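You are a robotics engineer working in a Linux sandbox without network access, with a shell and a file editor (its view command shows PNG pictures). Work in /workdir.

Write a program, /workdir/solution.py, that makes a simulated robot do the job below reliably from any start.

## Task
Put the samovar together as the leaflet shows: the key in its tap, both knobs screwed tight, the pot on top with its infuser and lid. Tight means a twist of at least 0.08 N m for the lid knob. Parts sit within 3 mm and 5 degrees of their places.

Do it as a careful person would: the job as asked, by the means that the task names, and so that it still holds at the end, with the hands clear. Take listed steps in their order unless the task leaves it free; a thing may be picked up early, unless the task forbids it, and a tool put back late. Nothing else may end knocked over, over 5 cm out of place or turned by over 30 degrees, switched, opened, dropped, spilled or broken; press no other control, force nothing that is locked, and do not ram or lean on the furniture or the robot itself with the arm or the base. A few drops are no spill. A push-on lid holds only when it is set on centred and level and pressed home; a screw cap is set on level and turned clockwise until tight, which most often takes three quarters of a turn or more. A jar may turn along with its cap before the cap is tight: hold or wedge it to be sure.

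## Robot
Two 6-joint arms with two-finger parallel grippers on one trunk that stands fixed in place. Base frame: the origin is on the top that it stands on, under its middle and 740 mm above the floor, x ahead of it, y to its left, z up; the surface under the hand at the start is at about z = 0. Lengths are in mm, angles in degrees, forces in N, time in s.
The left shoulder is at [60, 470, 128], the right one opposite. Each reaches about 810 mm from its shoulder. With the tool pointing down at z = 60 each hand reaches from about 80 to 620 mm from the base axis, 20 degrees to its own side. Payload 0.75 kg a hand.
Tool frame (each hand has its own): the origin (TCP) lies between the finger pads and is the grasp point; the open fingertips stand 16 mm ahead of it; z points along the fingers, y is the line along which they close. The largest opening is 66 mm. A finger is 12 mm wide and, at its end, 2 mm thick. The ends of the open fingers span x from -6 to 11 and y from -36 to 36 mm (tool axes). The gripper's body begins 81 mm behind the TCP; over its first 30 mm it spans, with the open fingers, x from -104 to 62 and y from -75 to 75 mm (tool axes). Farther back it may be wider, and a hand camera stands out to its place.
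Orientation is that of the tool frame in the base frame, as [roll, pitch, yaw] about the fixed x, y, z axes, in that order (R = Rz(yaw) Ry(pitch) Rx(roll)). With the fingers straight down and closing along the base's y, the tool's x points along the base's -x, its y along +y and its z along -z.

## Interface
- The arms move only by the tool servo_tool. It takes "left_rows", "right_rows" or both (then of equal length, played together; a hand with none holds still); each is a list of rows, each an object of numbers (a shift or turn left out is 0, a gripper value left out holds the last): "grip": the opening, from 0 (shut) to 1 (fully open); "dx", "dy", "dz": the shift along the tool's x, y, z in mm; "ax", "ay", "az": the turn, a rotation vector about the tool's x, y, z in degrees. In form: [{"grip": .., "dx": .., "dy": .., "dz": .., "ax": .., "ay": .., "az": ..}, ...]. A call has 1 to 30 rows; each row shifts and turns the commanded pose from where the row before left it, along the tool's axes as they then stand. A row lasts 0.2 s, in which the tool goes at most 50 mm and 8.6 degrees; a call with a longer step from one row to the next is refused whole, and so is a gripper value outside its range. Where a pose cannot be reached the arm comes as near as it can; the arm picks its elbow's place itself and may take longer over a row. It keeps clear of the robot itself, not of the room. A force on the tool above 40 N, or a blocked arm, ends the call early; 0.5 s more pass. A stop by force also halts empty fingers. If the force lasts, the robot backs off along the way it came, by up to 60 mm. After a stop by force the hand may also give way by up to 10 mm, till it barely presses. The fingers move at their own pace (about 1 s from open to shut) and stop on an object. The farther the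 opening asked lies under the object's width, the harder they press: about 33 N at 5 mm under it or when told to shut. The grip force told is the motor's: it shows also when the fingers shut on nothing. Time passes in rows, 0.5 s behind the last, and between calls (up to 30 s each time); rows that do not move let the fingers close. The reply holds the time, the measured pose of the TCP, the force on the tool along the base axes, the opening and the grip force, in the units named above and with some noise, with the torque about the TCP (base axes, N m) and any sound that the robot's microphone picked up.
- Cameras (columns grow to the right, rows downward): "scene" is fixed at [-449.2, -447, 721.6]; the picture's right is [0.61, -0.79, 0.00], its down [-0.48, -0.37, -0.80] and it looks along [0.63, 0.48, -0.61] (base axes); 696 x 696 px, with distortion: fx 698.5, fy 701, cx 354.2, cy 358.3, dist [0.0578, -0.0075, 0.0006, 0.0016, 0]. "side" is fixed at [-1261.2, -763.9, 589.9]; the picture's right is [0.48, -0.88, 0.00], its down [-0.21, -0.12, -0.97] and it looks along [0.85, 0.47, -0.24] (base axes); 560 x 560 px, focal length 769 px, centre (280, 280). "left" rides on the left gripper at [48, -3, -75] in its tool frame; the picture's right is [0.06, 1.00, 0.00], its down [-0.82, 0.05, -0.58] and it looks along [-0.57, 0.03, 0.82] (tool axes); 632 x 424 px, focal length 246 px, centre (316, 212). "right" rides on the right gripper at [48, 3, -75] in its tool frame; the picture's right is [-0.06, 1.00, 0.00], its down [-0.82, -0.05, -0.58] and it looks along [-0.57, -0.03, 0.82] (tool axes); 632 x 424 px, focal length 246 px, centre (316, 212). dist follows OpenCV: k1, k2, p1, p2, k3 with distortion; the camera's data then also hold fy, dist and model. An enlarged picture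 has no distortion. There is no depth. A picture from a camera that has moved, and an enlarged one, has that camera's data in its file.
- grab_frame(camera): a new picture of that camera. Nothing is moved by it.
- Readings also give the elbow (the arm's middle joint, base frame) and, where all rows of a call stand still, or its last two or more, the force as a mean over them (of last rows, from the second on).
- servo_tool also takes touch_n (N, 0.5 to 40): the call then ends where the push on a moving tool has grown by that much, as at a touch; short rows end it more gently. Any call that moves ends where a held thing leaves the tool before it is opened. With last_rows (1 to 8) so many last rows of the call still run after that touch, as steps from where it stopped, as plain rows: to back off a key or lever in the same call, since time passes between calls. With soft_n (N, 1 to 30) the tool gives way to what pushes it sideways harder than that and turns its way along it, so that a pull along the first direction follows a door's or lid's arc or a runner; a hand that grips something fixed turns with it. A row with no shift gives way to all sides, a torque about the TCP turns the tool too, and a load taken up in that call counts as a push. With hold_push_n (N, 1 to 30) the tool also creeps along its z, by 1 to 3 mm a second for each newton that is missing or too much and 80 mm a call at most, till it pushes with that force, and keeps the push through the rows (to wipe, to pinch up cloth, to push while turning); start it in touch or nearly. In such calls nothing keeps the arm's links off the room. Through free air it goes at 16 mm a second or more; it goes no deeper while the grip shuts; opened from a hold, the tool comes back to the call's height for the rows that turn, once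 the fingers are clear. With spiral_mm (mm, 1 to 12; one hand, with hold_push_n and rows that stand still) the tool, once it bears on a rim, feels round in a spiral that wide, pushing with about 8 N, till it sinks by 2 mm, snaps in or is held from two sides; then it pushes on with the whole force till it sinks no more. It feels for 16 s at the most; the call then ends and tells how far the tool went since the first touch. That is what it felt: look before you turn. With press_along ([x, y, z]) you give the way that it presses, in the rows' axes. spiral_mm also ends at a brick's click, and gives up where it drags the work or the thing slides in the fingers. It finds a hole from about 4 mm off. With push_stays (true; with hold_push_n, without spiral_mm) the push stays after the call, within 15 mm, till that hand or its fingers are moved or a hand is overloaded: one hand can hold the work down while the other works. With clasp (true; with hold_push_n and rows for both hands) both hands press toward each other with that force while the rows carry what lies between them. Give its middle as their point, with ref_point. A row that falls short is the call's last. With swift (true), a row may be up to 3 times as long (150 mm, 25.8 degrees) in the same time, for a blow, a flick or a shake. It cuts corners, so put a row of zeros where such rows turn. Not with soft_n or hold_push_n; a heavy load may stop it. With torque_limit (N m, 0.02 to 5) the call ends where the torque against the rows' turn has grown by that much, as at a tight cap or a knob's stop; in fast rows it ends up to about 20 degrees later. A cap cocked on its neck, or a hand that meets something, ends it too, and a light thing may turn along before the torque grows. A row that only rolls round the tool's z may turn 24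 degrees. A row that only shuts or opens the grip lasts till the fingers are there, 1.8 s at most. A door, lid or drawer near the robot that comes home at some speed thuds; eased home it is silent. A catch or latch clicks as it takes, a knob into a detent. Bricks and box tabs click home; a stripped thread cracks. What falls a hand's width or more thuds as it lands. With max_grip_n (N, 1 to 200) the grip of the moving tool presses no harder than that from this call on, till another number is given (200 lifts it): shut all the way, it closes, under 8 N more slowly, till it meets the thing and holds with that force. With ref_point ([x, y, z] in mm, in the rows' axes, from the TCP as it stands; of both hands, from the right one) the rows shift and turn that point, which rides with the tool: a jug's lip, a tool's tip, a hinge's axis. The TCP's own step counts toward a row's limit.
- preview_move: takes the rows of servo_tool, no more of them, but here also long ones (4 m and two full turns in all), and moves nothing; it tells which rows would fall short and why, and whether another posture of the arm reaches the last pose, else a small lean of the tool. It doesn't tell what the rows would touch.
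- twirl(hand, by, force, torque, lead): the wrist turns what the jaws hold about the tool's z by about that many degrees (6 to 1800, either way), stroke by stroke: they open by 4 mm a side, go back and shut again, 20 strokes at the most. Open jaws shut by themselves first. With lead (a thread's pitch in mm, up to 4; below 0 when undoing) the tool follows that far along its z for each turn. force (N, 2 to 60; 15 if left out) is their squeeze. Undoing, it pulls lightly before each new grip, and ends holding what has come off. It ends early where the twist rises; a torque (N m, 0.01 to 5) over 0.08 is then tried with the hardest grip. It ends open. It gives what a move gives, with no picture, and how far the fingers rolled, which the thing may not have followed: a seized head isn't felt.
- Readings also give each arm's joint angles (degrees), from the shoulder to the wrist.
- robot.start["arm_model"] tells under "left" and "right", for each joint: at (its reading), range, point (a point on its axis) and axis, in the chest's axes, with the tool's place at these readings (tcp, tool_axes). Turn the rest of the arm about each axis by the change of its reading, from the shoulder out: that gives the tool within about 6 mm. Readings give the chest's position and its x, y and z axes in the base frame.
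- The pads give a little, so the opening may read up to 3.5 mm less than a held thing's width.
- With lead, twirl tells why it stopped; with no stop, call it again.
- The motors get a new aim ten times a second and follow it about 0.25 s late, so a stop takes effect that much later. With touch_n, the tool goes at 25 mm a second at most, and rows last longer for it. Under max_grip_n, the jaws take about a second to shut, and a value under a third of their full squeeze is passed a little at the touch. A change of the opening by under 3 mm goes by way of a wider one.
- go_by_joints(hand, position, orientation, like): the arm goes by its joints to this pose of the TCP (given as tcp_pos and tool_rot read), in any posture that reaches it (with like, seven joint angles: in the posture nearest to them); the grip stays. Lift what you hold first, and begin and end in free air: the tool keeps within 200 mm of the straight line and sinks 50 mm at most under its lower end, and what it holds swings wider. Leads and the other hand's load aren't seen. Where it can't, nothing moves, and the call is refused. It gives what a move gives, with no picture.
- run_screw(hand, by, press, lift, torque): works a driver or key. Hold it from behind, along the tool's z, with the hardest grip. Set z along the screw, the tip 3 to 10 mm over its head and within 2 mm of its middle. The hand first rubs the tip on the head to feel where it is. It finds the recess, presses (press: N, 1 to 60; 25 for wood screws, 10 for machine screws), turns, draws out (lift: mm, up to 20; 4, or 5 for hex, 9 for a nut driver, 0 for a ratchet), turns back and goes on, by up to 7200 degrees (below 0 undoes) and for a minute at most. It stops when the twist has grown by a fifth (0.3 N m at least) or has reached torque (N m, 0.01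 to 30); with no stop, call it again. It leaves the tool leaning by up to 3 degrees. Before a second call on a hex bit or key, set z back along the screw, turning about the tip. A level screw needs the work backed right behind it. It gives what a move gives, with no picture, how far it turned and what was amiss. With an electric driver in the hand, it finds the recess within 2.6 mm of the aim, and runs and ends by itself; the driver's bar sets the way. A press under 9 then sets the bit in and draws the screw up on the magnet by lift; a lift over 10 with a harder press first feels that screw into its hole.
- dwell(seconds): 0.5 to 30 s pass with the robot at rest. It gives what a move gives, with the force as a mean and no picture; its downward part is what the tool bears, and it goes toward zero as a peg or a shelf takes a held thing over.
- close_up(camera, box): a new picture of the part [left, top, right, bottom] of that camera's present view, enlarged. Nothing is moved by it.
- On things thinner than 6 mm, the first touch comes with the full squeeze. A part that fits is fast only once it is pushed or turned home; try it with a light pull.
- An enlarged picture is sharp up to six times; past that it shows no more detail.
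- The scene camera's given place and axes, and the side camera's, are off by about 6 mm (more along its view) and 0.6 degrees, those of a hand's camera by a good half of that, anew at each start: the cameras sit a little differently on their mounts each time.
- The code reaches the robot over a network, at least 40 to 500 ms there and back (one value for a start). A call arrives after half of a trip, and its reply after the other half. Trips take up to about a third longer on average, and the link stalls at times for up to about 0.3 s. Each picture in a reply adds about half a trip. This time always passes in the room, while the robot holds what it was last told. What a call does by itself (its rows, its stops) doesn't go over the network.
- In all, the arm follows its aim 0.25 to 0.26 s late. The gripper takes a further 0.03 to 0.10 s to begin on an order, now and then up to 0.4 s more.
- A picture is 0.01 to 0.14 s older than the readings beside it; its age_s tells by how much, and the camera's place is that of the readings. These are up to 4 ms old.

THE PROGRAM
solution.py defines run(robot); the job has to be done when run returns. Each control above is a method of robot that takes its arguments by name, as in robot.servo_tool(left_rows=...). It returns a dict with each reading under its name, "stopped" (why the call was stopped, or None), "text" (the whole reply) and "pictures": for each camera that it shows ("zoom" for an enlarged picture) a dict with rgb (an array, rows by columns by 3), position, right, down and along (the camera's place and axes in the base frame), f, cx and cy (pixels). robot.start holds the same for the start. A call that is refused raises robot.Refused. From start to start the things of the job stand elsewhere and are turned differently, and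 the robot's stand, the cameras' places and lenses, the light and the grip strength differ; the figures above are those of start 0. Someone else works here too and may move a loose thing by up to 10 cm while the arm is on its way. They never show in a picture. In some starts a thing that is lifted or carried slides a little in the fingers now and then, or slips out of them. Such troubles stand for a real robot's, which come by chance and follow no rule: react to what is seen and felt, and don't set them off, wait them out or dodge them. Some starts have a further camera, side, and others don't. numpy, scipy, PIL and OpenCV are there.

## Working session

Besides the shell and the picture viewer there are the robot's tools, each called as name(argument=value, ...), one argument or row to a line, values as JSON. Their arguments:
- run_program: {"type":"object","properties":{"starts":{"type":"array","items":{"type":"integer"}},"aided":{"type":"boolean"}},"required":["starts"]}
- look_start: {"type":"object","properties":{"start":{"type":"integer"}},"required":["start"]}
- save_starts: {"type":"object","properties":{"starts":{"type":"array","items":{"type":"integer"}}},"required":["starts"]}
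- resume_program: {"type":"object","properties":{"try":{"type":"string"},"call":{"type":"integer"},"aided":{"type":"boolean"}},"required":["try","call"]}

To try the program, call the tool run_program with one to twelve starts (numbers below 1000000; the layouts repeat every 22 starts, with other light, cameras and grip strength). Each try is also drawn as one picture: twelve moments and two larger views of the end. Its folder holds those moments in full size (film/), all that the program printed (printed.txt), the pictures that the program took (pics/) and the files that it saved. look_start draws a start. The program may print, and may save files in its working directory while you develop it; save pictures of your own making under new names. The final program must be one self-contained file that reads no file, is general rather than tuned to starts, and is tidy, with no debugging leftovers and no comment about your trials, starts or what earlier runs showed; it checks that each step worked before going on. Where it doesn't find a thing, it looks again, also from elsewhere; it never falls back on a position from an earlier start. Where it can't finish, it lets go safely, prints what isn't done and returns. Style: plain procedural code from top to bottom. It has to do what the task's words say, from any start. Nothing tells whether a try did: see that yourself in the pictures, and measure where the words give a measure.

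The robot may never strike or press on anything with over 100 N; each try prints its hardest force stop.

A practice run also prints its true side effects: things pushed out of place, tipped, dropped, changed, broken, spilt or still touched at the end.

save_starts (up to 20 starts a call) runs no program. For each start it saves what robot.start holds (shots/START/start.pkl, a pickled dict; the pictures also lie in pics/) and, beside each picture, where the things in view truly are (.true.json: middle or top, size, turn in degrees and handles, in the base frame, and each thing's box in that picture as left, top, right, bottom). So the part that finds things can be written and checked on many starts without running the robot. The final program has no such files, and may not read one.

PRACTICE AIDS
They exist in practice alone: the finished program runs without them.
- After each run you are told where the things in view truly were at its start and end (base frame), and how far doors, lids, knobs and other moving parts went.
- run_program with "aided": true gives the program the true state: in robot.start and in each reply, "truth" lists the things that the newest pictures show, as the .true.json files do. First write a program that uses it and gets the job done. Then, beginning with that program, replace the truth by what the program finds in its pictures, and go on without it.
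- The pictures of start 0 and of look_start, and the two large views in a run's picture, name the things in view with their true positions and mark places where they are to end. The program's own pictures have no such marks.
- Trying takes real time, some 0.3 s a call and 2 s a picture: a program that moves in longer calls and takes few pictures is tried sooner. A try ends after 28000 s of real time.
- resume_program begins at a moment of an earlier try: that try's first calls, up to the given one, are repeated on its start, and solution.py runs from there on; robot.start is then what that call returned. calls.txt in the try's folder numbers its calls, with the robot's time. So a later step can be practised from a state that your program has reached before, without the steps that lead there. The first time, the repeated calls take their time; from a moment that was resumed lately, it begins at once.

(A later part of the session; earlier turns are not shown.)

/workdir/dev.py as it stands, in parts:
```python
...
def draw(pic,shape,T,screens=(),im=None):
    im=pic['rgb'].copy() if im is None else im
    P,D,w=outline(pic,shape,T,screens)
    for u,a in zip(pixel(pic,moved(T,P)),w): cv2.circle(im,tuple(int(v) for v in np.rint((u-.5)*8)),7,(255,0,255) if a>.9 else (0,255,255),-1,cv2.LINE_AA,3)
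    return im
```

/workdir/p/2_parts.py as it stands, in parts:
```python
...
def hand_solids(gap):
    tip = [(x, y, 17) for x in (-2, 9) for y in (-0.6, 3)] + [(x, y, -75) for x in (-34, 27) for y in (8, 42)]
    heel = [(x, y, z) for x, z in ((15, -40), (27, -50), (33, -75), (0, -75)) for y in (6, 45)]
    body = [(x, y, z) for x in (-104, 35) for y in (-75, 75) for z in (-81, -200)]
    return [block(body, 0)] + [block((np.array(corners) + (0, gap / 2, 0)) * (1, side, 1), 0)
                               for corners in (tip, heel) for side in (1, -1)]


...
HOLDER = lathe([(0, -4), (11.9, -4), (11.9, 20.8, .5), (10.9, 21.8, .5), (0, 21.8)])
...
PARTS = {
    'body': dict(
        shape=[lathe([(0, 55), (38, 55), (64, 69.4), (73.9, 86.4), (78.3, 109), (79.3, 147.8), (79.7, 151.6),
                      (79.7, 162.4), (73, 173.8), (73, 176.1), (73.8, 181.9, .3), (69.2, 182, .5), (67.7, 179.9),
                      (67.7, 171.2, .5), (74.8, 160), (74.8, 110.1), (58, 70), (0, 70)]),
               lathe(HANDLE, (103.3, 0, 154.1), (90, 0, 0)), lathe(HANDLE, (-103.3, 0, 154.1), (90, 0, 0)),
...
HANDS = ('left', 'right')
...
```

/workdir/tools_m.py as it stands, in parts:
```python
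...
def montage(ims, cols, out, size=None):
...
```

```bash
cd /workdir && cat p/7_job.py trace.py build.sh
```

```text
# ---------------------------------------------------------------- finding the parts

LEFT_TRAY = ('lid', 'key', 'left knob', 'right knob')
RIGHT_TRAY = ('pot', 'crown', 'pot lid', 'infuser')
# Tool poses (x, y, z, azimuth, tilt) of the left hand that together overlook its side of the table.
SURVEY = [(190, 200, 215, -65, -5), (130, 200, 200, -80, -10), (260, 230, 200, -55, -5), (160, 300, 200, -55, -10),
          (190, 130, 270, -70, 0), (280, 340, 220, -30, -5), (90, 130, 200, -85, 0), (310, 150, 270, -55, 0)]


def survey(cell, hand, names):
    """Looks from place after place till the parts are found."""
    side = SIDE[hand]
    for x, y, z, azimuth, tilt in SURVEY:
        if all(name in cell['pose'] for name in names) and cell[hand].get('measured'):
            return
        goal = pointing((x, side * y, z), side * azimuth, tilt)
        if room(cell, hand, joints_for(cell, hand, goal), finger_points(FULL_GAP), obstacles(cell, hand)) > 20:
            travel(cell, hand, goal)
            cell[hand]['measured'] = cell[hand].get('measured') or look_at_fingers(cell, hand)
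            spot(cell, hand, names)


def find_body(cell):
    """Finds the samovar and its tap from above."""
    for hand, x, y in (('left', 250, 20), ('right', 250, 0), ('left', 200, 60), ('right', 300, -60)):
        goal = vantage(cell, hand, (x, y, 150), 290, (25, 35, 45))
        if goal is None:
            continue
        park(cell, OTHER[hand])
        travel(cell, hand, goal)
        spot(cell, hand, ['body'])
        if 'body' in cell['pose']:
            set_thing(cell, 'tap', 'body', pose(PARTS['tap']['seat']), spread(0.4, 0.7, 0.7, 0.2, 0.2, 0.2))
            if look(cell, hand, 'tap'):
                return
            forget(cell, 'tap')
            forget(cell, 'body')
    raise RuntimeError('the samovar was not found')


def view_from(cell, hand, names, distance, sights, bearing=0):
    """Moves the hand to where it sees the first of the parts, and measures them all."""
    goal = vantage(cell, hand, moved(where(cell, names[0]), middle_of(names[0])[0]), distance, sights, bearing)
    if goal is None:
        return [None] * len(names)
    travel(cell, hand, goal)
    return [look(cell, hand, name) for name in names]


# ---------------------------------------------------------------- gripping

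def open_gap(name):
    return min(PARTS[name]['width'] + 14, FULL_GAP)


def pose_merit(cell, hand, poses, gap, cylinders, own):
    """How good tool poses are to work in: clear of things, and easy for the joints."""
    fingers, merit = finger_points(gap), np.inf
    for T in poses:
        joints = joints_for(cell, hand, T)
        margin = ease(cell, hand, joints)
        if margin < 0:
            return -np.inf
        space = min(room(cell, hand, joints, fingers, cylinders), room_round(moved(T, HAND_POINTS), own))
        merit = min(merit, min(margin, 25) / 2.5 + min(space, 18) - 10 * max(4 - space, 0)
                    - abs(joints[3]) / 12 - abs(joints[5]) / 60)
    return merit


def plan_grip(cell, hand, name, seat, entry, tilts):
    """The tool's pose in the part's frame, and the part's turn on its seat, that suit both ends best."""
    part, here = PARTS[name], where(cell, name)
    cylinders, gap = obstacles(cell, hand, [name]), open_gap(name)
    azimuths = (90, 270) if name == 'key' else range(0, 360, 15)
    best, best_merit = None, -30
    for tilt in tilts:
        for grip in {part['grip'], (part['grip'][0], -part['grip'][1], part['grip'][2])}:
            grips = [pose(turn=(0, 0, a)) @ pointing(grip, 0, tilt) @ pose(np.negative(part['pad'])) for a in azimuths]
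            picks, places = [
                [pose_merit(cell, hand, [T @ G, pose((0, 0, up)) @ T @ G, T @ G @ pose((0, 0, -55))], gap, cylinders,
                            np.array(bulk_at(name, T))) for G in grips]
                for T, up in ((here, 45), (seat, entry + 25))]
            for G, a, pick in zip(grips, azimuths, picks):
                for b, place in zip(azimuths, places):
                    merit = min(pick, place) + 0.3 * (pick + place) - tilt / 6
                    if merit > best_merit and (not part['symmetry'] or (b - a) % part['symmetry'] == 0):
                        best, best_merit = (G, b - a), merit
    if best is None:
        raise RuntimeError('no grip is in reach')
    return best


def holds(cell, hand, name):
    return abs(cell[hand]['gap'] - PARTS[name]['width'] + 1) < 3.5


def must_see(cell, hand, name):
    """Measures a loose part again, and gives up its place if it has gone."""
    if look(cell, hand, name) is False:
        forget(cell, name)
        raise RuntimeError('it is no longer where it was')


def pick_up(cell, hand, name, grip):
    """Grips a part, lifts it and measures how it sits in the fingers."""
    tool = pose()
    travel(cell, hand, where(cell, name) @ grip @ pose((0, 0, -55)))
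    set_gap(cell, hand, open_gap(name))
    must_see(cell, hand, name)
    settle(cell, hand, where(cell, name) @ grip @ pose((0, 0, -45)), tool, 1.5, 8)
    glide(cell, hand, where(cell, name) @ grip @ pose((0, 0, -22)))
    must_see(cell, hand, name)
    settle(cell, hand, where(cell, name) @ grip @ pose((0, 0, -18)), tool, 1, 5)
    glide(cell, hand, where(cell, name) @ grip @ pose((0, 0, -3)), 5)
    settle(cell, hand, where(cell, name) @ grip, tool, 0.6, 0.8)
    set_gap(cell, hand, 0)
    if not holds(cell, hand, name):
        raise RuntimeError('the grip missed')
    hand_over(cell, name, hand, held_doubt(name, 1))
    glide(cell, hand, pose((0, 0, 45)) @ where(cell, hand), 6)
    loosen(cell, hand, spread(0.02, 0.2, 0.2, 0.1, 0.2, 0.1))
    measure_load(cell, hand, name)


def held_doubt(name, scale):
    """Covariance of a part's sliding and swinging about the point where it is held."""
    about = adjoint(pose(PARTS[name]['grip']))
    return scale ** 2 * about @ spread(1, 1, 1, 2, 2, 2 if PARTS[name]['symmetry'] else 0.01) @ about.T


def measure_load(cell, hand, name):
    """Measures the part in the hand, allowing more and more for its having slid."""
    for scale in (0.3, 1.5, 4):
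        loosen(cell, name, held_doubt(name, scale))
        if holds(cell, hand, name) and look(cell, hand, name):
            return
    raise RuntimeError('it is not seen in the hand')


# ---------------------------------------------------------------- setting down

def upright(T):
    return pose(T[:3, 3], (0, 0, heading(T)))


def lower(cell, hand, name, seat, press):
    """Lowers the part along its seat's axis till it stops; returns how far above the seat that was."""
    point, heights = cell['pose'][name], []
    for _ in range(60):
        miss = between(where(cell, hand) @ point, seat)
        heights.append(-miss[2])
        if len(heights) > press and heights[-1 - press] - heights[-1] < 1.2 or heights[-1] < -3:
            break
        miss *= 0.6
        miss[2] = -2.2
        steer(cell, hand, miss, point)
    return heights[-1]


def bring_home(cell, hand, name, support, place, entry):
    """Carries the held part over its place on the support and lowers it till it rests there."""
    def seat(up=0.0):
        return pose((0, 0, up)) @ upright(where(cell, support) @ place)

    def measure():
        measure_load(cell, hand, name)
        for eye in (OTHER[hand], hand):
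            look(cell, eye, support)
        look(cell, OTHER[hand], name)

    travel(cell, hand, seat(entry + 25) @ inv(cell['pose'][name]))
    for attempt in range(4):
        measure()
        settle(cell, hand, seat(entry + 18), cell['pose'][name], 1.5, 6)
        glide(cell, hand, seat(entry + 7) @ inv(cell['pose'][name]), 4)
        measure()
        settle(cell, hand, seat(entry + 5), cell['pose'][name], 0.6, 2.5)
        height = lower(cell, hand, name, seat(), 3)
        loosen(cell, 'body', spread(0.5, 0.5, 0, 0, 0, 0.2))
        if height < (entry - 1.5 if 'knob' in name and entry else 2.5):
            return
        glide(cell, hand, seat(entry + 20) @ inv(cell['pose'][name]), 4)
    raise RuntimeError('it did not go into its place')


def let_go(cell, hand, name):
    set_gap(cell, hand, open_gap(name))
    glide(cell, hand, where(cell, hand) @ pose((0, 0, -55)), 6)


def watch(cell, hand, name, seat, grip):
    """Brings the other hand to where its camera sees the part go onto its seat."""
    other = OTHER[hand]
    points = moved(seat @ grip, np.r_[HAND_POINTS[::3], [(0, 0, 0)]])
    keep_off = [(x, y, 45, z - 40, z + 110) for x, y, z in points] + bulk_at(name, pose((0, 0, 30)) @ seat)
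    goal = vantage(cell, other, moved(seat, (0, 0, 15)), 210, (65, 55, 75, 45, 35), 0, keep_off)
    if goal is None:
        park(cell, other)
    else:
        travel(cell, other, goal)


def put(cell, hand, name, support, place, entry, tilts):
    """Takes a part from where it stands to a place on the support, and keeps hold of it there."""
    if name not in cell['pose']:
        survey(cell, hand, [name])
    if name not in cell['pose']:
        raise RuntimeError('it was not found')
    park(cell, OTHER[hand])
    seat = where(cell, support) @ place
    grip, turn = plan_grip(cell, hand, name, seat, entry, tilts)
    place = place @ pose(turn=(0, 0, turn))
    pick_up(cell, hand, name, grip)
    watch(cell, hand, name, where(cell, support) @ place, grip)
    bring_home(cell, hand, name, support, place, entry)
    return place


def check_seat(cell, hand, name, support, place):
    """Measures where a part has come to rest; returns its twist from the place."""
    set_thing(cell, name, support, place, spread(2, 2, 2, 2, 2, 3 if PARTS[name]['symmetry'] else 0.01))
    seen = [look(cell, eye, name) for eye in (hand, OTHER[hand])]
    for eye in (hand, OTHER[hand]):
        look(cell, eye, support)
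    if not any(seen):
        raise RuntimeError('it is not seen in its place')
    return between(place, cell['pose'][name])


def fit_part(cell, hand, name):
    part = PARTS[name]
    place = put(cell, hand, name, part['support'], pose(part['seat']), part['entry'], range(0, 51, 5))
    let_go(cell, hand, name)
    check_seat(cell, hand, name, part['support'], place)


def screw_knob(cell, hand, name):
    part = PARTS[name]
    if hand == 'right':
        rest = put(cell, 'left', name, 'lid', pose((39, -39, 10.2)), 0, range(10, 51, 5))
        let_go(cell, 'left', name)
        check_seat(cell, 'left', name, 'lid', rest)
        park(cell, 'left')
    place = put(cell, hand, name, 'lid', pose(part['seat']), part['entry'], [0])
    for _ in range(2):
        reply = cell['robot'].twirl(hand=hand, by=1800, force=15, torque=0.15, lead=1.0)
        note_reply(cell, reply)
        cell[hand]['command'] = read_tool(reply, hand)
    let_go(cell, hand, name)
    check_seat(cell, hand, name, 'lid', place)


def run(robot):
    cell = new_cell(robot)
    for hand in HANDS:
        park(cell, hand)
    survey(cell, 'left', LEFT_TRAY)
    survey(cell, 'right', RIGHT_TRAY)
    find_body(cell)
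    for hand in HANDS:
        park(cell, OTHER[hand])
        for bearing in (-30, 30):
            view_from(cell, hand, ['body', 'tap'], 250, (30, 40, 50), bearing)
    fit_part(cell, 'left', 'key')
    fit_part(cell, 'left', 'lid')
    screw_knob(cell, 'left', 'left knob')
    screw_knob(cell, 'right', 'right knob')
    for name in ('crown', 'pot', 'infuser', 'pot lid'):
        fit_part(cell, 'right', name)
    for hand in HANDS:
        park(cell, hand)


# ---- development tracing
import pickle as _pk, traceback as _tb
np.set_printoptions(precision=1,suppress=True,linewidth=200)
_LOG=[]; _C={}; _OUT=open('trace.txt','w')
def say(*a): print(f"[{_C.get('n',0)}]",*a,file=_OUT,flush=True)
def _wrap(name,after=None,before=None):
    f=globals()[name]
    def g(*a,**k):
        if before: before(*a,**k)
        r=f(*a,**k)
        if after: after(r,*a,**k)
        return r
    globals()[name]=g
def _photo(r,cell,hand,*a): _C['pic']=_C.get('pic',-1)+1; r['id']=_C['pic']
def _match(r,cell,hand,picture,name,search=None):
    sh,(sl,ex,tw,left)=r; T=relative(cell,hand+' camera',name)[0]
    sig=float(np.sqrt(tw@np.linalg.inv(ex)@tw)); W=where(cell,name)[:3,:3]
    say(f"  see {hand} {name} #{len(_LOG)} share {sh:.2f} sig {sig:.1f} d",W@tw[:3],W@tw[3:],'search' if search is not None else '')
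    view=inv(where(cell,hand+' camera'))
    _LOG.append(dict(hand=hand,name=name,pid=picture['id'],pic=dict(picture,rgb=cv2.imencode('.jpg',picture['rgb'],[1,97,cv2.IMWRITE_JPEG_SAMPLING_FACTOR,cv2.IMWRITE_JPEG_SAMPLING_FACTOR_444])[1]),T=T,fit=twisted(T,tw),expected=ex,share=sh,search=search,parent=dict(cell['parent']),call=_C.get('n',0),
        poses={n:view@where(cell,n) for n in parts_known(cell)+list(HANDS)},view=view,gaps={h:cell[h]['gap'] for h in HANDS},joints=cell[hand]['joints'].copy()))
_wrap('photo',_photo); _wrap('match_part',_match)
_wrap('look',lambda r,c,h,n: r is None and say('  unseen',h,n))
_wrap('look_at_fingers',lambda r,c,h: say('fingers',h,r,between(c[h]['mount'],c['pose'][h+' camera'])))
_wrap('confirm',lambda r,c,h,n,p: say('confirm',h,n,r,p,(where(c,n)[:3,3],round(heading(where(c,n)),1)) if r else ''))
_wrap('plan_grip',lambda r,c,h,n,*a: say('plan',h,n,'tilt',round(180-lean(r[0])),'turn',r[1],'joints',joints_for(c,h,where(c,n)@r[0]),joints_for(c,h,a[0]@pose(turn=(0,0,r[1]))@r[0])))
_wrap('travel',lambda r,c,h,g: say('travel',h,g[:3,3],'miss',between(where(c,h),g)))
_wrap('settle',lambda r,c,h,g,p,*a: say('settle',_C['n']-_C['n0'],'miss',between(where(c,h)@p,g)),lambda *a:_C.update(n0=_C['n']))
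_wrap('set_gap',lambda r,c,h,g: say('gap',h,round(g,1),c[h]['gap'],c['reply'][h+'_gripper_force']))
def _steer(r,c,h,m,p):
    if _C.get('seat') is not None: say('   low',between(_C['seat'],where(c,h)@p),c['reply'][h+'_ft_force'])
_wrap('steer',_steer)
_wrap('lower',lambda r,*a:(_C.update(seat=None),say('lowered',round(r,1))),lambda c,h,n,s,*a,**k:_C.update(seat=s))
_wrap('check_seat',lambda r,c,h,n,*a: say('SEAT',n,r,where(c,n)[:3,3],round(heading(where(c,n)),1)))
_wrap('new_cell',lambda r,rb:_C.update(cell=r))
_run=run
class _Spy:
    def __init__(s,r): s.r=r; s.start=r.start; s.Refused=r.Refused
    def __getattr__(s,k):
        def f(**a):
            _C['n']=_C.get('n',0)+1; r=getattr(s.r,k)(**a)
            odd=[l for l in r['text'].split('\n') if not l.startswith(('t:','left_','right_','chest ','left joints allow','right joints allow')) and 'f, cx and cy' not in l and l.strip()]
            if (r['stopped'] or odd) and k!='grab_frame': say('!!',k,r['stopped'],odd)
            if k=='twirl': say('twirl',a,r[a['hand']+'_tcp_pos'],r[a['hand']+'_tool_rot'],r[a['hand']+'_finger_gap'])
            return r
        return f
def run(robot):
    try: _run(_Spy(robot))
    except Exception: say(_tb.format_exc()); print(_tb.format_exc()[-300:])
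    c=_C['cell']; say('END',{n:(where(c,n)[:3,3].round(1).tolist(),round(heading(where(c,n)),1)) for n in parts_known(c)},[c[h]['error'] for h in HANDS])
    _pk.dump(_LOG,open('log.pkl','wb'))
#!/bin/bash
cd /workdir; cat p/[0-9]_*.py > solution.py; [ "$1" = final ] || cat trace.py >> solution.py; python -c "import ast;ast.parse(open('solution.py').read())"
```

```bash
cd /workdir && wc -l runs/012_start0/trace.txt && sed -n 150,330p runs/012_start0/trace.txt | cut -c1-330
```

```text
322 runs/012_start0/trace.txt
[115] settle 10 miss [ 0.6  0.7 -1.1 -0.3  0.2 -0.3]
[116] gap left 0 32.2 33.2
[118]   see left key #68 share 0.66 sig 1.3 d [ 0.3  0.4 -2.1] [-0.1 -1.6  0.2] 
[119] travel right [ 210. -300.  260.] miss [-1.3 -0.3 -0.4  0.2  0.5 -0.1]
[121] travel left [134.9  16.2 181.2] miss [-0.6 -1.7 -0.1 -0.1  0.5 -0.3]
[122]   see left key #69 share 0.63 sig 0.6 d [ 0.6  0.  -1. ] [ 0.1 -0.2  0. ] 
[122]   unseen right tap
[123]   see left tap #70 share 0.77 sig 0.8 d [-0.7  0.4  1.5] [-0.2 -0.6 -0. ] 
[123]   unseen right key
[124] settle 1 miss [-0.7  0.  -3.6 -0.2  0.  -0.2]
[126]   see left key #71 share 0.58 sig 0.6 d [ 0.1  0.3 -0.8] [0.4 0.3 0.1] 
[126]   unseen right tap
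[127]   see left tap #72 share 0.76 sig 1.0 d [ 0.  -0.1  0.6] [-0.2 -0.7 -0. ] 
[127]   unseen right key
[128] settle 1 miss [ 0.3 -0.2 -1.4  0.2 -0.2  0.1]
[129]    low [-0.1  0.4 26.3 -0.2  0.1 -0.1] [0.5, -0.1, 2.6]
[130]    low [-0.9  0.7 23.9 -0.1  0.5 -0.1] [1.2, -2.0, 3.3]
[131]    low [ 0.1  0.6 21.7 -0.1  0.5 -0.1] [1.5, 0.6, 2.0]
[132]    low [ 0.6  0.1 19.1 -0.1  0.2  0.1] [-0.4, -3.3, 5.3]
[133]    low [ 0.7 -0.2 16.9 -0.1  0.2  0.1] [0.8, -2.0, 2.1]
[134]    low [-0.3  0.1 13.7 -0.1  0.3  0.2] [-0.4, -1.7, 2.3]
[135]    low [-0.1  0.4 12.   0.2  0.3  0.1] [0.6, -3.0, 3.9]
[136]    low [ 0.3  0.5 10.6  0.2  0.2  0. ] [0.6, -1.5, 2.5]
[137]    low [ 0.3 -0.5  9.   0.1  0.1  0.1] [0.1, 0.0, 1.2]
[138]    low [ 0.4 -0.3  7.9  0.1  0.   0.1] [-0.5, -1.8, 3.2]
[139]    low [ 0.7 -0.2  6.1  0.1  0.   0.1] [0.6, -0.8, 3.4]
[140]    low [ 0.3 -0.   3.7  0.1  0.   0.1] [0.5, -1.4, 2.8]
[141]    low [ 0.6 -0.3  1.6  0.1  0.   0.1] [0.4, -0.5, 3.7]
[142]    low [ 0.  -0.8 -0.6 -0.3  0.2 -0.4] [-0.9, 1.2, 5.8]
[143]    low [ 0.1 -0.8 -0.8 -0.3  0.2 -0.1] [-0.4, -4.0, 10.9]
[144]    low [ 0.4 -0.7 -1.  -0.3  0.1 -0.1] [-0.1, -1.9, 15.4]
[145]    low [ 0.7 -0.5 -1.1 -0.2 -0.1 -0.1] [-0.4, -0.5, 17.6]
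[145] lowered -1.1
[146] gap left 45.6 45.4 0.0
[148]   see left key #73 share 0.70 sig 0.5 d [-0.5 -0.6  1.2] [-0.1 -0.5 -0.3] 
[148]   unseen right key
[149]   see left tap #74 share 0.71 sig 0.6 d [-0.1  0.4 -0.5] [-0.1 -0.4 -0. ] 
[149]   unseen right tap
[149] SEAT key [ 0.7 -0.2  0.5  0.4  0.  -0.3] [132.   15.6  79.6] -89.4
[150] travel right [ 210. -300.  260.] miss [-1.6  0.4  0.7  0.1  0.7 -0.2]
[150] plan left lid tilt 10 turn 0 joints [-48.5  -3.6 131.9  -3.2  42.    6.1] [-67.9  30.9  53.7   0.2  85.7 -11.2]
[151] travel left [216.1 288.4 101.8] miss [ 0.5 -0.7 -2.9 -0.1 -0.3  0.5]
[152] gap left 64 63.5 0.0
[153]   see left lid #75 share 0.70 sig 1.1 d [-0.2  0.5 -1.3] [ 0.2  0.2 -0.4] 
[154] settle 1 miss [ 1.3 -0.8  6.7 -0.1  0.3  0.2]
[156]   see left lid #76 share 0.67 sig 0.6 d [-0.  -0.2 -0.4] [ 0.   0.1 -0. ] 
[157] settle 1 miss [-0.8  0.   3.5  0.1  0.3  0. ]
[159] settle 1 miss [-0.2  0.5  0.5  0.1 -0.2 -0.1]
[160] gap left 0 49.4 32.5
[162]   see left lid #77 share 0.65 sig 0.7 d [-0.5 -0.6 -0.5] [-0.4 -0.  -0.2] 
[163] travel right [ 210. -300.  260.] miss [-1.9  0.4  0.6  0.1  0.6 -0.1]
[164] travel left [248.8  16.8 251. ] miss [-1.  -2.5 -2.   0.6 -0.1  0.4]
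[165]   see left lid #78 share 0.64 sig 0.3 d [-0.   0.1 -0.1] [0.1 0.  0.1] 
[166]   see right body #79 share 0.65 sig 3.8 d [-0.8  3.7 -2.9] [-0.4 -0.3 -0.9] 
[166]   unseen left body
[167]   see right lid #80 share 0.57 sig 3.2 d [ 1.6  7.4 -2.8] [0.5 0.2 0.2] 
[169] settle 2 miss [-0.4 -0.8 -3.1  0.1 -0.1 -0.1]
[171]   see left lid #81 share 0.63 sig 0.2 d [ 0.  -0.1 -0.1] [-0. -0.  0.] 
[171]   unseen right body
[171]   unseen left body
[172]   see right lid #82 share 0.57 sig 2.5 d [ 1.6  4.5 -1.8] [-0.  -0.   0.1] 
[174] settle 2 miss [ 0.3 -0.5  1.7  0.  -0.2  0. ]
[175]    low [ 0.1 -0.4  9.3 -0.   0.2 -0.1] [5.9, -11.6, 3.4]
[176]    low [ 0.5 -0.5  7.7  0.   0.1 -0.2] [5.9, -12.6, 2.4]
[177]    low [ 0.9 -0.5  6.2 -0.  -0.   0.1] [5.5, -12.7, 2.5]
[178]    low [ 0.5 -1.   6.  -0.2 -0.1  0.2] [2.9, -8.2, 0.4]
[179]    low [-0.7 -0.8  5.1 -0.2  0.   0.2] [3.5, -10.1, 1.3]
[180]    low [-1.4  0.6  3.5 -0.1  0.1  0.2] [3.3, -9.1, 1.5]
[181]    low [-1.3  1.2  3.5  0.1  0.1 -0.1] [2.2, -4.8, 0.4]
[182]    low [-1.3  1.6  2.4  0.3 -0.  -0.3] [4.3, -4.7, 6.9]
[183]    low [-1.2  1.8  2.2  0.4 -0.1 -0.3] [4.4, -4.6, 7.0]
[184]    low [-1.3  1.7  2.2  0.3 -0.1 -0.2] [-0.6, 4.9, -1.1]
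[185]    low [-1.2  1.8  2.   0.3 -0.1  0. ] [4.5, -3.5, 10.1]
[185] lowered 2.0
[186] gap left 64 63.3 0.1
[188]   see left lid #83 share 0.63 sig 1.6 d [ 1.2  3.8 -0.2] [0.6 0.3 0.1] 
[188]   unseen right lid
[188]   unseen left body
[188]   unseen right body
[188] SEAT lid [-2.3  1.   0.1 -0.2  0.4 -0. ] [248.8  22.6 174.6] -89.6
[189] travel right [ 210. -300.  260.] miss [-2.2  0.8  1.   0.3  0.5  0. ]
[189] plan left left knob tilt 0 turn -240 joints [-82.2  -5.7 136.3  -1.4  49.2   5.7] [-64.5  27.1  59.2  -1.4  93.9  -7.1]
[190] travel left [ 86.4 280.   89.2] miss [ 2.  -1.7 -2.1  0.6 -0.4  0.7]
[191] gap left 36 35.4 0.1
[192]   see left left knob #84 share 0.74 sig 1.7 d [-0.   4.  -1.5] [0.7 0.2 0.1] 
[193] settle 1 miss [ 0.9  0.1  4.8  0.3  0.2 -0.1]
[195]   see left left knob #85 share 0.77 sig 0.5 d [-0.1  0.1  0.4] [ 0.3  0.3 -0. ] 
[197] settle 2 miss [ 0.1 -0.8  1.8 -0.1  0.   0.2]
[200] settle 2 miss [-0.4 -0.3  0.5 -0.1 -0.1 -0.2]
[201] gap left 0 20.7 32.8
[203]   see left left knob #86 share 0.76 sig 0.2 d [ 0.1  0.3 -0.1] [ 0.1 -0.   0. ] 
[204] travel right [ 210. -300.  260.] miss [-2.4  0.3  0.5  0.3  0.5 -0. ]
[205] travel left [249.   77.6 249.9] miss [-2.8 -0.2  1.8  0.2  0.5 -0.3]
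[206]   see left left knob #87 share 0.80 sig 0.4 d [-0.2  0.3  0.3] [0.3 0.3 0. ] 
[207]   see right lid #88 share 0.55 sig 4.2 d [-3.4 -6.3  2.1] [-0.1 -0.2 -0.1] 
[208]   see left lid #89 share 0.63 sig 0.8 d [ 0.6 -0.3  1.1] [ 0.  -0.3  0.1] 
[208]   unseen right left knob
[209] settle 1 miss [-0.5 -1.3 -3.9 -0.4  0.1  0.1]
[211]   see left left knob #90 share 0.81 sig 0.1 d [-0.  -0.   0.1] [-0.1  0.   0. ] 
[212]   see right lid #91 share 0.56 sig 3.1 d [-1.7 -5.1  2. ] [-0.1  0.2 -0. ] 
[213]   see left lid #92 share 0.66 sig 0.6 d [ 0.1  0.3 -0.1] [ 0.  -0.1  0.1] 
[213]   unseen right left knob
[216] settle 3 miss [-0.   0.4  2.3 -0.3 -0.1  0. ]
[217]    low [ 0.2  0.4 11.   0.4  0.1 -0.1] [4.3, -9.6, 3.9]
[218]    low [ 0.1 -0.1  8.7  0.3  0.1 -0.1] [5.1, -9.6, 3.0]
[219]    low [-0.   0.4  4.2  0.5  0.1 -0.1] [5.0, -9.5, 3.0]
[220]    low [ 0.2  0.6  3.2  0.3 -0.2 -0.1] [5.7, -8.4, 3.8]
[221]    low [ 0.3 -0.2  2.8  0.  -0.2 -0.1] [4.8, -9.7, 5.6]
[222]    low [ 0.  -0.7  2.6 -0.2 -0.1 -0.1] [3.0, -8.5, 6.1]
[223]    low [ 0.1 -0.6  2.6 -0.7 -0.1 -0.1] [3.6, -7.5, 5.1]
[223] lowered 2.6
[224] !! twirl None ['fingers rolled: 343.0', 'strokes: 6']
[224] twirl {'hand': 'left', 'by': 1800, 'force': 15, 'torque': 0.15, 'lead': 1.0} [241.6, 72.7, 225.6] [179.0, -0.4, -60.2] 65.7
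[225] !! twirl the arm has no room for the strokes ['fingers rolled: 4.0', 'strokes: 3', 'stopped: the arm has no room for the strokes']
[225] twirl {'hand': 'left', 'by': 1800, 'force': 15, 'torque': 0.15, 'lead': 1.0} [250.4, 76.5, 216.3] [178.7, -0.7, -46.3] 20.8
[226] gap left 36 35.8 0.2
[228]   see left left knob #93 share 0.71 sig 3.2 d [5.4 4.5 0.5] [-0.8 -0.  -0.1] 
[228]   unseen right left knob
[229]   see left lid #94 share 0.56 sig 5.1 d [ 2.1  3.6 -0.7] [-0.1  0.3  0.9] 
[230]   see right lid #95 share 0.54 sig 2.7 d [-0.8 -3.5  2.5] [-0.   0.1 -0. ] 
[230] SEAT left knob [ 3.3 -1.   0.1 -0.8  0.5  0. ] [250.6  76.  186.1] 30.1
[231] travel left [190. 200. 215.] miss [ 0.4 -5.7 -2.9  0.6 -0.5 -0.2]
[233]   see left right knob #96 share 0.25 sig 3.9 d [10.4 13.6 10.4] [-3.2 -1.2 -0.1] search
[233] confirm left right knob False [-77.  -57.    4.2] 
[234]   see left right knob #97 share 0.27 sig 4.3 d [-13.6 -18.6 -15.3] [-0.9 -3.1  0.2] search
[234] confirm left right knob False [-53.    1.    4.2] 
[235]   see left right knob #98 share 0.24 sig 0.7 d [ 3.2  7.  -3. ] [ 0.3 -0.2  0. ] search
[235] confirm left right knob False [-3.   5.   4.2] 
[236] travel left [130. 200. 200.] miss [ 0.4 -6.1 -3.2  0.6 -0.3  0.4]
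[238]   see left right knob #99 share 0.31 sig 2.2 d [3.7 1.7 2.3] [-1.3  1.7 -0.2] search
[238] confirm left right knob False [ 131.  -133.     4.2] 
[239]   see left right knob #100 share 0.24 sig 1.1 d [2.7 8.3 5.3] [ 0.4 -0.4  0. ] search
[239] confirm left right knob False [131.  -81.    4.2] 
[240]   see left right knob #101 share 0.47 sig 4.6 d [-3.6  5.6  6.1] [-1.3  4.1 -0.4] search
[240] confirm left right knob True [ 79.  211.    4.2] (array([ 76. , 216.6,   4.2]), np.float64(-0.0))
[241] travel right [ 210. -300.  260.] miss [-3.  -1.1  0.5  0.2  0.6 -0.3]
[241] plan left right knob tilt 10 turn 60 joints [-85.3  -0.3 132.3  -2.6  38.6   3. ] [-69.6  39.   41.4  -8.8  93.7  46.3]
[242] travel left [ 76.  227.7  88.3] miss [-4.2 -8.4 -0.9  0.9 -0.5  0. ]
[243] gap left 36 35.8 0.0
[244]   see left right knob #102 share 0.46 sig 5.2 d [-1.7  5.7 10.2] [-2.  -1.2  0.2] 
[246] settle 2 miss [ 0.6 -0.9  5.4 -0.2  0.2 -0.2]
[248]   see left right knob #103 share 0.51 sig 4.0 d [-0.4  5.3  7.2] [-0.6 -0.   0.3] 
[250] settle 2 miss [ 0.5 -0.5  2.  -0.1 -0.  -0. ]
[253] settle 2 miss [ 0.3  0.2  0.5  0.1  0.2 -0.1]
[254] gap left 0 22.6 32.5
[256]   see left right knob #104 share 0.38 sig 2.4 d [-1.  -0.5 -2.1] [-3.6  0.7 -0. ] 
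[257] travel right [ 210. -300.  260.] miss [-2.  -0.6  0.8  0.3  0.7 -0.2]
[258] !! servo_tool stopped in row 10 (left hand): the held thing left the tool; the commanded pose is now the measured one ['stopped in row 10 (left hand): the held thing left the tool; the commanded pose is now the measured one']
[258] Traceback (most recent call last):
  File "solution.py", line 1329, in run
    try: _run(_Spy(robot))
         ~~~~^^^^^^^^^^^^^
  File "solution.py", line 1275, in run
    screw_knob(cell, 'right', 'right knob')
    ~~~~~~~~~~^^^^^^^^^^^^^^^^^^^^^^^^^^^^^
  File "solution.py", line 1248, in screw_knob
    rest = put(cell, 'left', name, 'lid', pose((39, -39, 10.2)), 0, range(10, 51, 5))
  File "solution.py", line 1223, in put
    bring_home(cell, hand, name, support, place, entry)
    ~~~~~~~~~~^^^^^^^^^^^^^^^^^^^^^^^^^^^^^^^^^^^^^^^^^
  File "solution.py", line 1179, in bring_home
    travel(cell, hand, seat(entry + 25) @ inv(cell['pose'][name]))
    ~~~~~~^^^^^^^^^^^^^^^^^^^^^^^^^^^^^^^^^^^^^^^^^^^^^^^^^^^^^^^^
  File "solution.py", line 1291, in g
    r=f(*a,**k)
  File "solution.py", line 942, in travel
    drive(cell, hand, paced(arm, route, 25 if len(load) else 40) + [end] * 3)
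    ~~~~~^^^^^^^^^^^^^^^^^^^^^^^^^^^^^^^^^^^^^^^^^^^^^^^^^^^^^^^^^^^^^^^^^^^^
  File "solution.py", line 895, in drive
    raise RuntimeError(reply['stopped'] or 'a pose was out of reach')
RuntimeError: stopped in row 10 (left hand): the held thing left the tool; the commanded pose is now the measured one

[258] END {'body': ([246.5, 21.3, 0.1], np.float64(-89.6)), 'tap': ([130.8, 20.3, 101.2], np.float64(-89.6)), 'key': ([130.6, 19.5, 79.8], np.float64(-89.6)), 'lid': ([245.9, 20.8, 175.7], np.float64(-89.9)), 'left knob': ([249.2, 77.3, 185.9], np.float64(30.1)), 'right knob': ([111.3, 116.7, 172.0], np.float64(-12.6)), 'crown':
```

```bash
cd /workdir && ls runs/012_start0 && sed -n 222,228p runs/012_start0/calls.txt | cut -c1-600; cat runs/012_start0/printed.txt | head -30; ls runs/012_start0/film
```

```text
calls.txt
film
film.png
log.pkl
pics
printed.txt
solution.py
trace.txt
222 284.4 s servo_tool
223 285.7 s servo_tool
224 360.5 s twirl
225 396.2 s twirl
226 397.4 s servo_tool
227 400.4 s servo_tool
228 400.5 s close_up
~~^^^^^^^^^^^^^^^^^^^^^^^^^^^^^^^^^^^^^^^^^^^^^^^^^^^^^^^^^^^^^^^^^^^^
  File "solution.py", line 895, in drive
    raise RuntimeError(reply['stopped'] or 'a pose was out of reach')
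RuntimeError: stopped in row 10 (left hand): the held thing left the tool; the commanded pose is now the measured one

00_0s.png
01_19s.png
02_41s.png
03_58s.png
04_85s.png
05_105s.png
06_135s.png
07_163s.png
08_204s.png
09_240s.png
10_361s.png
11_441s.png
```

```bash
cd /workdir && cat > solution.py <<'EOF'
def run(robot):
    print(robot.start['text'])
    r=robot.servo_tool(left_rows=[{},{}]); print(r['text'])
    for i in range(2):
        r=robot.twirl(hand='left', by=360, force=15, torque=0.15, lead=1.0); print(r['text'])
        r=robot.servo_tool(left_rows=[{},{}]); print(r['text'])
EOF
```

```text
(no output)
```

resume_program(
  try="012_start0",
  call=223,
  aided=true,
)

```text
start 0: the program ran to its end; ended at 308 s after 5 calls; force stops 0; side effects: none; picture: runs/013_start0/film.png
truly, at the start (base frame, mm): brass samovar middle [208.0, 15.0, 92.0], turned -90.0 degrees; tap key middle [74.0, 215.0, 38.0], turned -86.0 degrees; samovar lid middle [220.0, 279.0, 26.0], turned -86.0 degrees; samovar crown middle [93.0, -288.0, 24.0], turned -86.0 degrees; flowered samovar pot middle [253.0, -244.0, 44.0], turned -86.0 degrees; tea infuser middle [142.0, -191.0, 26.0], turned -86.0 degrees; china pot lid middle [183.0, -315.0, 21.0], turned -86.0 degrees; lid knob middle [82.0, 330.0, 18.0], turned -86.0 degrees; lid knob middle [85.0, 275.0, 18.0], turned -86.0 degrees; samovar leaflet middle [488.0, 320.0, 133.0], turned -104.0 degrees; green tray middle [170.0, 276.0, 15.0], turned -86.0 degrees; green tray middle [171.0, -248.0, 7.0], turned -86.0 degrees
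truly, at the end (base frame, mm): brass samovar middle [208.0, 15.0, 92.0], turned -90.0 degrees; tap key middle [129.0, 14.0, 110.0], turned 90.0 degrees; samovar lid middle [246.0, 11.0, 201.0], turned -92.0 degrees; samovar crown middle [93.0, -288.0, 24.0], turned -86.0 degrees; flowered samovar pot middle [253.0, -244.0, 44.0], turned -86.0 degrees; tea infuser middle [142.0, -191.0, 26.0], turned -86.0 degrees; china pot lid middle [183.0, -315.0, 21.0], turned -86.0 degrees; lid knob middle [82.0, 332.0, 18.0], turned -87.0 degrees; lid knob middle [-24.0, 75.0, 14.0], turned -91.0 degrees; green tray middle [171.0, -248.0, 7.0], turned -86.0 degrees; green tray middle [170.0, 277.0, 15.0], turned -87.0 degrees; samovar leaflet middle [488.0, 320.0, 133.0], turned -104.0 degrees
ng
t: 304.7
left_tcp_pos: [247.9, 74.4, 226.6]
left_tool_rot: [178.9, -1.2, -59.4]
left_ft_force: [2.1, -4.1, 3.0]
left_mean force: [1.81, -3.88, 3.06]
left_wrist_torque: [0.23, 0.08, -0.01]
left_finger_gap: 0.1
left_gripper_force: 25.5
left_joint angles: [64.1, 14.8, 0.0, 70.7, 1.0, 93.2, -175.2]
left_elbow: [118.8, 347.6, 402.7]
right_tcp_pos: [207.6, -311.3, 260.6]
right_tool_rot: [-176.9, -1.9, -130.4]
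right_ft_force: [-0.5, -0.4, -0.1]
right_mean force: [0.2, -0.15, 0.1]
right_wrist_torque: [-0.02, 0.01, 0.04]
right_finger_gap: 66.2
right_gripper_force: 0.1
right_joint angles: [49.9, -25.4, 0.0, 108.6, -3.1, 98.7, -0.2]
right_elbow: [11.1, -525.9, 425.4]
left joints allow a turn about the tool's z of: [0.0, -350.0]
chest position: [-0.0, -0.0, 127.9]
chest axes: [[1.0, 0.0, 0.0], [0.0, 1.0, 0.0], [0.0, 0.0, 1.0]]
t: 306.8
left_tcp_pos: [247.9, 74.4, 226.5]
left_tool_rot: [178.9, -1.2, -59.4]
left_ft_force: [-0.3, 0.6, 0.4]
left_mean force: [0.87, -1.98, 1.41]
left_wrist_torque: [0.07, 0.0, 0.01]
left_finger_gap: 0.1
left_gripper_force: 25.3
left_joint angles: [64.1, 14.8, 0.0, 70.7, 1.0, 93.1, -175.2]
left_elbow: [118.8, 347.6, 402.7]
right_tcp_pos: [207.6, -311.3, 260.6]
right_tool_rot: [-176.9, -1.9, -130.4]
right_ft_force: [-0.2, 0.7, 0.5]
right_mean force: [0.02, -0.08, -0.13]
right_wrist_torque: [0.04, -0.01, 0.0]
right_finger_gap: 66.2
right_gripper_force: 0.0
right_joint angles: [49.9, -25.4, 0.0, 108.6, -3.1, 98.7, -0.2]
right_elbow: [11.1, -525.9, 425.4]
chest position: [-0.0, -0.0, 127.9]
chest axes: [[1.0, 0.0, 0.0], [0.0, 1.0, 0.0], [0.0, 0.0, 1.0]]
fingers rolled: 0.0
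strokes: 0
stopped: the jaws are shut, and hold nothing
t: 307.8
left_tcp_pos: [247.9, 74.4, 226.5]
left_tool_rot: [178.9, -1.2, -59.4]
left_ft_force: [-1.3, -0.6, -0.3]
left_mean force: [-0.53, 0.27, 0.14]
left_wrist_torque: [0.08, 0.02, 0.02]
left_finger_gap: 0.1
left_gripper_force: 25.6
left_joint angles: [64.1, 14.8, 0.0, 70.7, 1.0, 93.1, -175.2]
left_elbow: [118.8, 347.6, 402.7]
right_tcp_pos: [207.6, -311.3, 260.6]
right_tool_rot: [-176.9, -1.9, -130.4]
right_ft_force: [0.4, -0.2, 0.5]
right_mean force: [-0.03, -0.18, -0.01]
right_wrist_torque: [-0.01, -0.01, 0.02]
right_finger_gap: 66.2
right_gripper_force: 0.0
right_joint angles: [49.9, -25.4, 0.0, 108.6, -3.1, 98.7, -0.2]
right_elbow: [11.1, -525.9, 425.4]
left joints allow a turn about the tool's z of: [0.0, -350.0]
chest position: [-0.0, -0.0, 127.9]
chest axes: [[1.0, 0.0, 0.0], [0.0, 1.0, 0.0], [0.0, 0.0, 1.0]]
```

View /workdir/runs/013_start0/film.png

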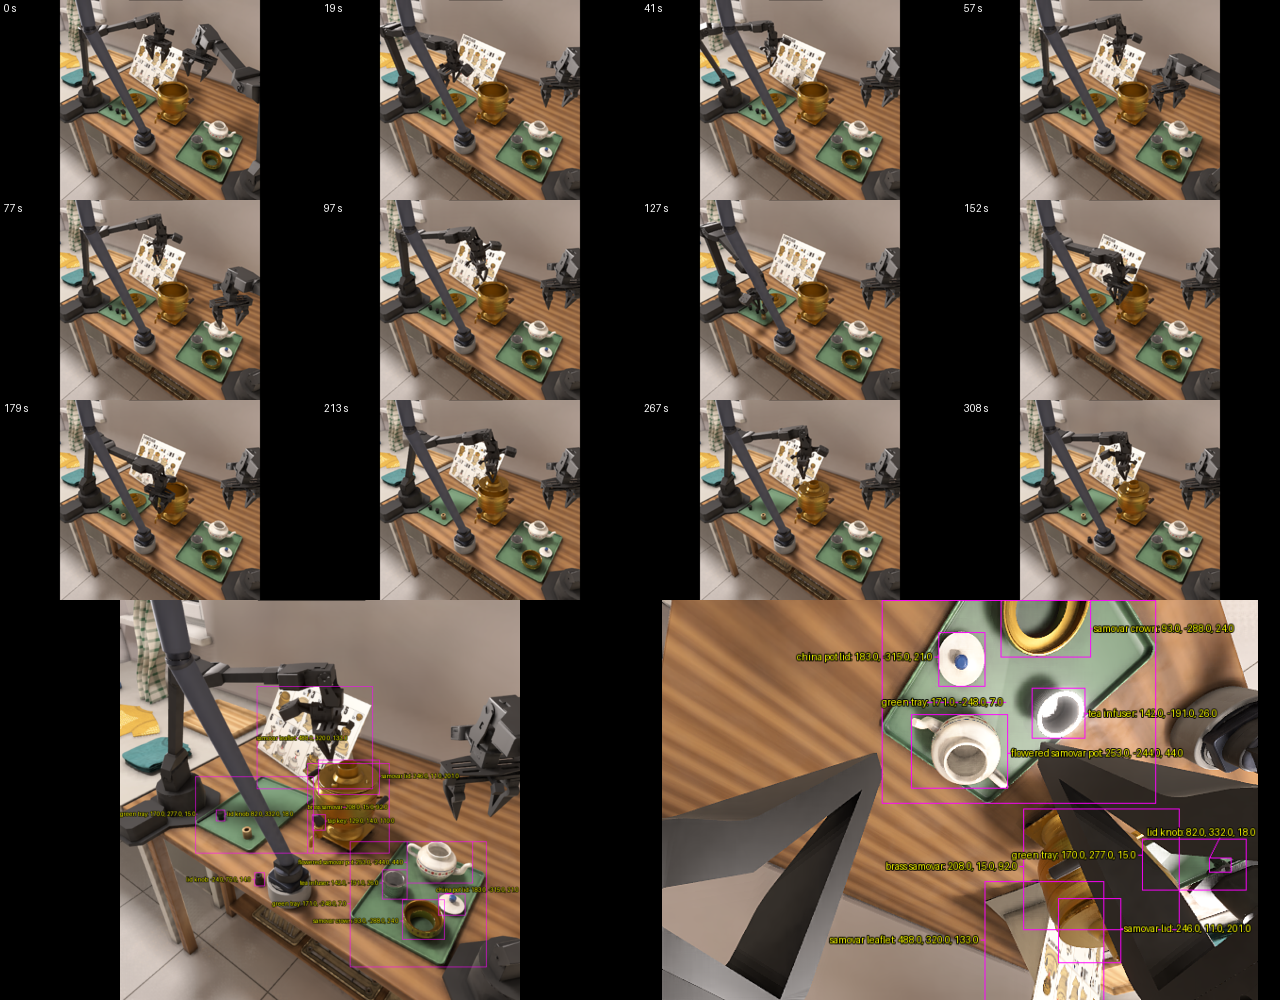

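```bash
cd /workdir && cat runs/013_start0/calls.txt | head; head -c 1500 runs/013_start0/printed.txt; ls runs/013_start0 runs/013_start0/film
```

```text
1 3.2 s servo_tool
2 6.5 s servo_tool
3 8.9 s servo_tool
4 9.0 s close_up
5 9.2 s grab_frame
6 11.0 s close_up
7 12.9 s close_up
8 14.4 s close_up
9 14.6 s close_up
10 14.8 s close_up
t: 283.3
left_tcp_pos: [243.8, 73.2, 226.6]
left_tool_rot: [-179.0, 0.9, 122.1]
left_ft_force: [3.9, -8.4, 11.0]
left_mean force: [3.83, -8.8, 10.75]
left_wrist_torque: [0.19, 0.04, 0.03]
left_finger_gap: 20.3
left_gripper_force: 33.1
left_joint angles: [64.7, 14.9, 0.0, 70.6, 0.9, 93.5, 6.9]
left_elbow: [117.7, 350.5, 403.5]
right_tcp_pos: [207.7, -311.3, 260.7]
right_tool_rot: [-177.0, -1.9, -130.4]
right_ft_force: [0.4, -1.1, 0.5]
right_mean force: [0.12, -0.4, -0.19]
right_wrist_torque: [0.02, 0.02, 0.0]
right_finger_gap: 66.2
right_gripper_force: 0.1
right_joint angles: [49.9, -25.4, 0.0, 108.6, -3.1, 98.7, -0.2]
right_elbow: [11.1, -525.9, 425.4]
left joints allow a turn about the tool's z of: [180.0, -160.0]
chest position: [-0.0, -0.0, 127.9]
chest axes: [[1.0, 0.0, 0.0001], [0.0, 1.0, 0.0], [-0.0001, 0.0, 1.0]]
t: 284.3
left_tcp_pos: [243.7, 73.3, 226.6]
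left_tool_rot: [-178.9, 0.9, 122.1]
left_ft_force: [3.2, -8.0, 10.2]
left_mean force: [3.81, -8.64, 10.11]
left_wrist_torque: [0.15, 0.02, 0.03]
left_finger_gap: 20.3
left_gripper_force: 32.2
left_joint angles: [64.7, 14.8, 0.0, 70.7, 0.9, 93.5, 6.9]
left_elbow: [117.7, 350.5, 403.5]
right_tcp_pos: [207.7, -311.3, 260.7]
right_tool_rot: [-177.0, -1.9, -130.4]
right_ft_force: [0.9, 0.1, -0.8]
right_mean force: [-0.03, -0.35, -0.35]
right_wrist_torque: [0.05, 0.0, 0.04]
right_finger_gap: 66.2
right_gripper_force: 0.1
right_joint angles: [49.9, -25.4, 0.0, 108.6, -3.1, 98.7, -0.2]
right_elbow: [11.1, -525.9, 425.4]
leftruns/013_start0:
calls.txt
film
film.png
printed.txt
solution.py

runs/013_start0/film:
00_0s.png
01_19s.png
02_41s.png
03_57s.png
04_77s.png
05_97s.png
06_127s.png
07_152s.png
08_179s.png
09_213s.png
10_267s.png
11_308s.png
```

```bash
cd /workdir && grep -v -E '^(right_|chest|left_elbow)' runs/013_start0/printed.txt | sed -n 18,34p; tail -8 runs/013_start0/calls.txt; cat dev.py; cat tools_m.py
```

```text
left_gripper_force: 32.2
left_joint angles: [64.7, 14.8, 0.0, 70.7, 0.9, 93.5, 6.9]
left joints allow a turn about the tool's z of: [180.0, -160.0]
t: 303.7
left_tcp_pos: [247.9, 74.3, 226.8]
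left_tool_rot: [178.9, -1.2, -59.4]
left_ft_force: [2.0, -4.2, 3.6]
left_mean force: [2.3, -4.6, 3.28]
left_wrist_torque: [0.21, 0.08, -0.01]
left_finger_gap: 0.1
left_gripper_force: 26.2
left_joint angles: [64.1, 14.8, 0.0, 70.6, 1.0, 93.2, -175.2]
heard: thud
fingers rolled: 160.0
strokes: 2
stopped: the grip shut on nothing
t: 304.7
221 280.9 s servo_tool
222 282.1 s servo_tool
223 283.3 s servo_tool
224 284.3 s servo_tool
225 303.7 s twirl
226 304.7 s servo_tool
227 306.8 s twirl
228 307.8 s servo_tool
import pickle,glob,sys,time,os
os.environ['OPENBLAS_NUM_THREADS']='1'
from tools_m import montage
for f in sorted(glob.glob('/workdir/p/[0-9]_*.py')): exec(compile(open(f).read(),f,'exec'))
np.set_printoptions(precision=2,suppress=True,linewidth=170)
TN={'pot':'flowered samovar pot','pot lid':'china pot lid','crown':'samovar crown','infuser':'tea infuser','left knob':'lid knob','right knob':'lid knob','lid':'samovar lid','key':'tap key','body':'brass samovar'}
def true_poses(truth,name):
    return [pose(t['centre'][:2]+[t['foot_top_z'][0]],(0,0,t['yaw']))@pose((0,35 if name=='body' else 0,0)) for t in truth if t['name']==TN[name]]
def draw(pic,shape,T,screens=(),im=None):
    im=pic['rgb'].copy() if im is None else im
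    P,D,w=outline(pic,shape,T,screens)
    for u,a in zip(pixel(pic,moved(T,P)),w): cv2.circle(im,tuple(int(v) for v in np.rint((u-.5)*8)),7,(255,0,255) if a>.9 else (0,255,255),-1,cv2.LINE_AA,3)
    return im
import numpy as np, cv2, json, pickle, glob, os
from PIL import Image
def montage(ims, cols, out, size=None):
    ims=[np.array(Image.open(i).convert('RGB')) if isinstance(i,str) else i for i in ims]
    if size: ims=[cv2.resize(i,size,interpolation=cv2.INTER_AREA if i.shape[1]>size[0] else cv2.INTER_CUBIC) for i in ims]
    h=max(i.shape[0] for i in ims); w=max(i.shape[1] for i in ims)
    rows=(len(ims)+cols-1)//cols
    M=np.zeros((rows*h,cols*w,3),np.uint8)
    for k,i in enumerate(ims):
        M[k//cols*h:k//cols*h+i.shape[0],k%cols*w:k%cols*w+i.shape[1]]=i
    Image.fromarray(M).save(out)
```

```bash
cd /workdir && cat > show.py <<'EOF'
from dev import *
def load(run):
    L=pickle.load(open(glob.glob(f'/workdir/runs/{run}*/log.pkl')[0],'rb'))
    for e in L: e['pic']=dict(e['pic'],rgb=cv2.imdecode(e['pic']['rgb'],1))
    return L
def shape_e(e,n): return PARTS[n]['shape']+[HOLDER]*(n=='key' and e['parent'].get('key') is None)
def screens_e(e):
    n=e['name']; s=[(hand_solids(e['gaps'][h]),e['poses'][h]) for h in HANDS]
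    for o,T in e['poses'].items():
        if o in PARTS and o!=n and {o,n}!={'tap','body'}: s.append((shape_e(e,o),T))
    if n=='tap': s.append((PARTS['body']['shape'][:1],e['poses']['body']))
    return s
def pic_e(e,i,raw=False):
    im=e['pic']['rgb'].copy()
    if not raw: im=draw(e['pic'],shape_e(e,e['name']),e['fit'],screens_e(e))
    cv2.putText(im,f"#{i} {e['hand']} {e['name']} {e['share']:.2f}",(5,18),0,0.6,(255,255,0),2)
    return im
if __name__=='__main__':
    L=load(sys.argv[1]); raw='raw' in sys.argv
    ids=[int(a) for a in sys.argv[2:] if a!='raw']
    montage([pic_e(L[i],i,raw) for i in ids],2 if len(ids)<=4 else 3,'/workdir/v/a.png',None if len(ids)<=4 else (480,322))
EOF
python show.py 012 79 80 88 89
```

```text
(no output)
```

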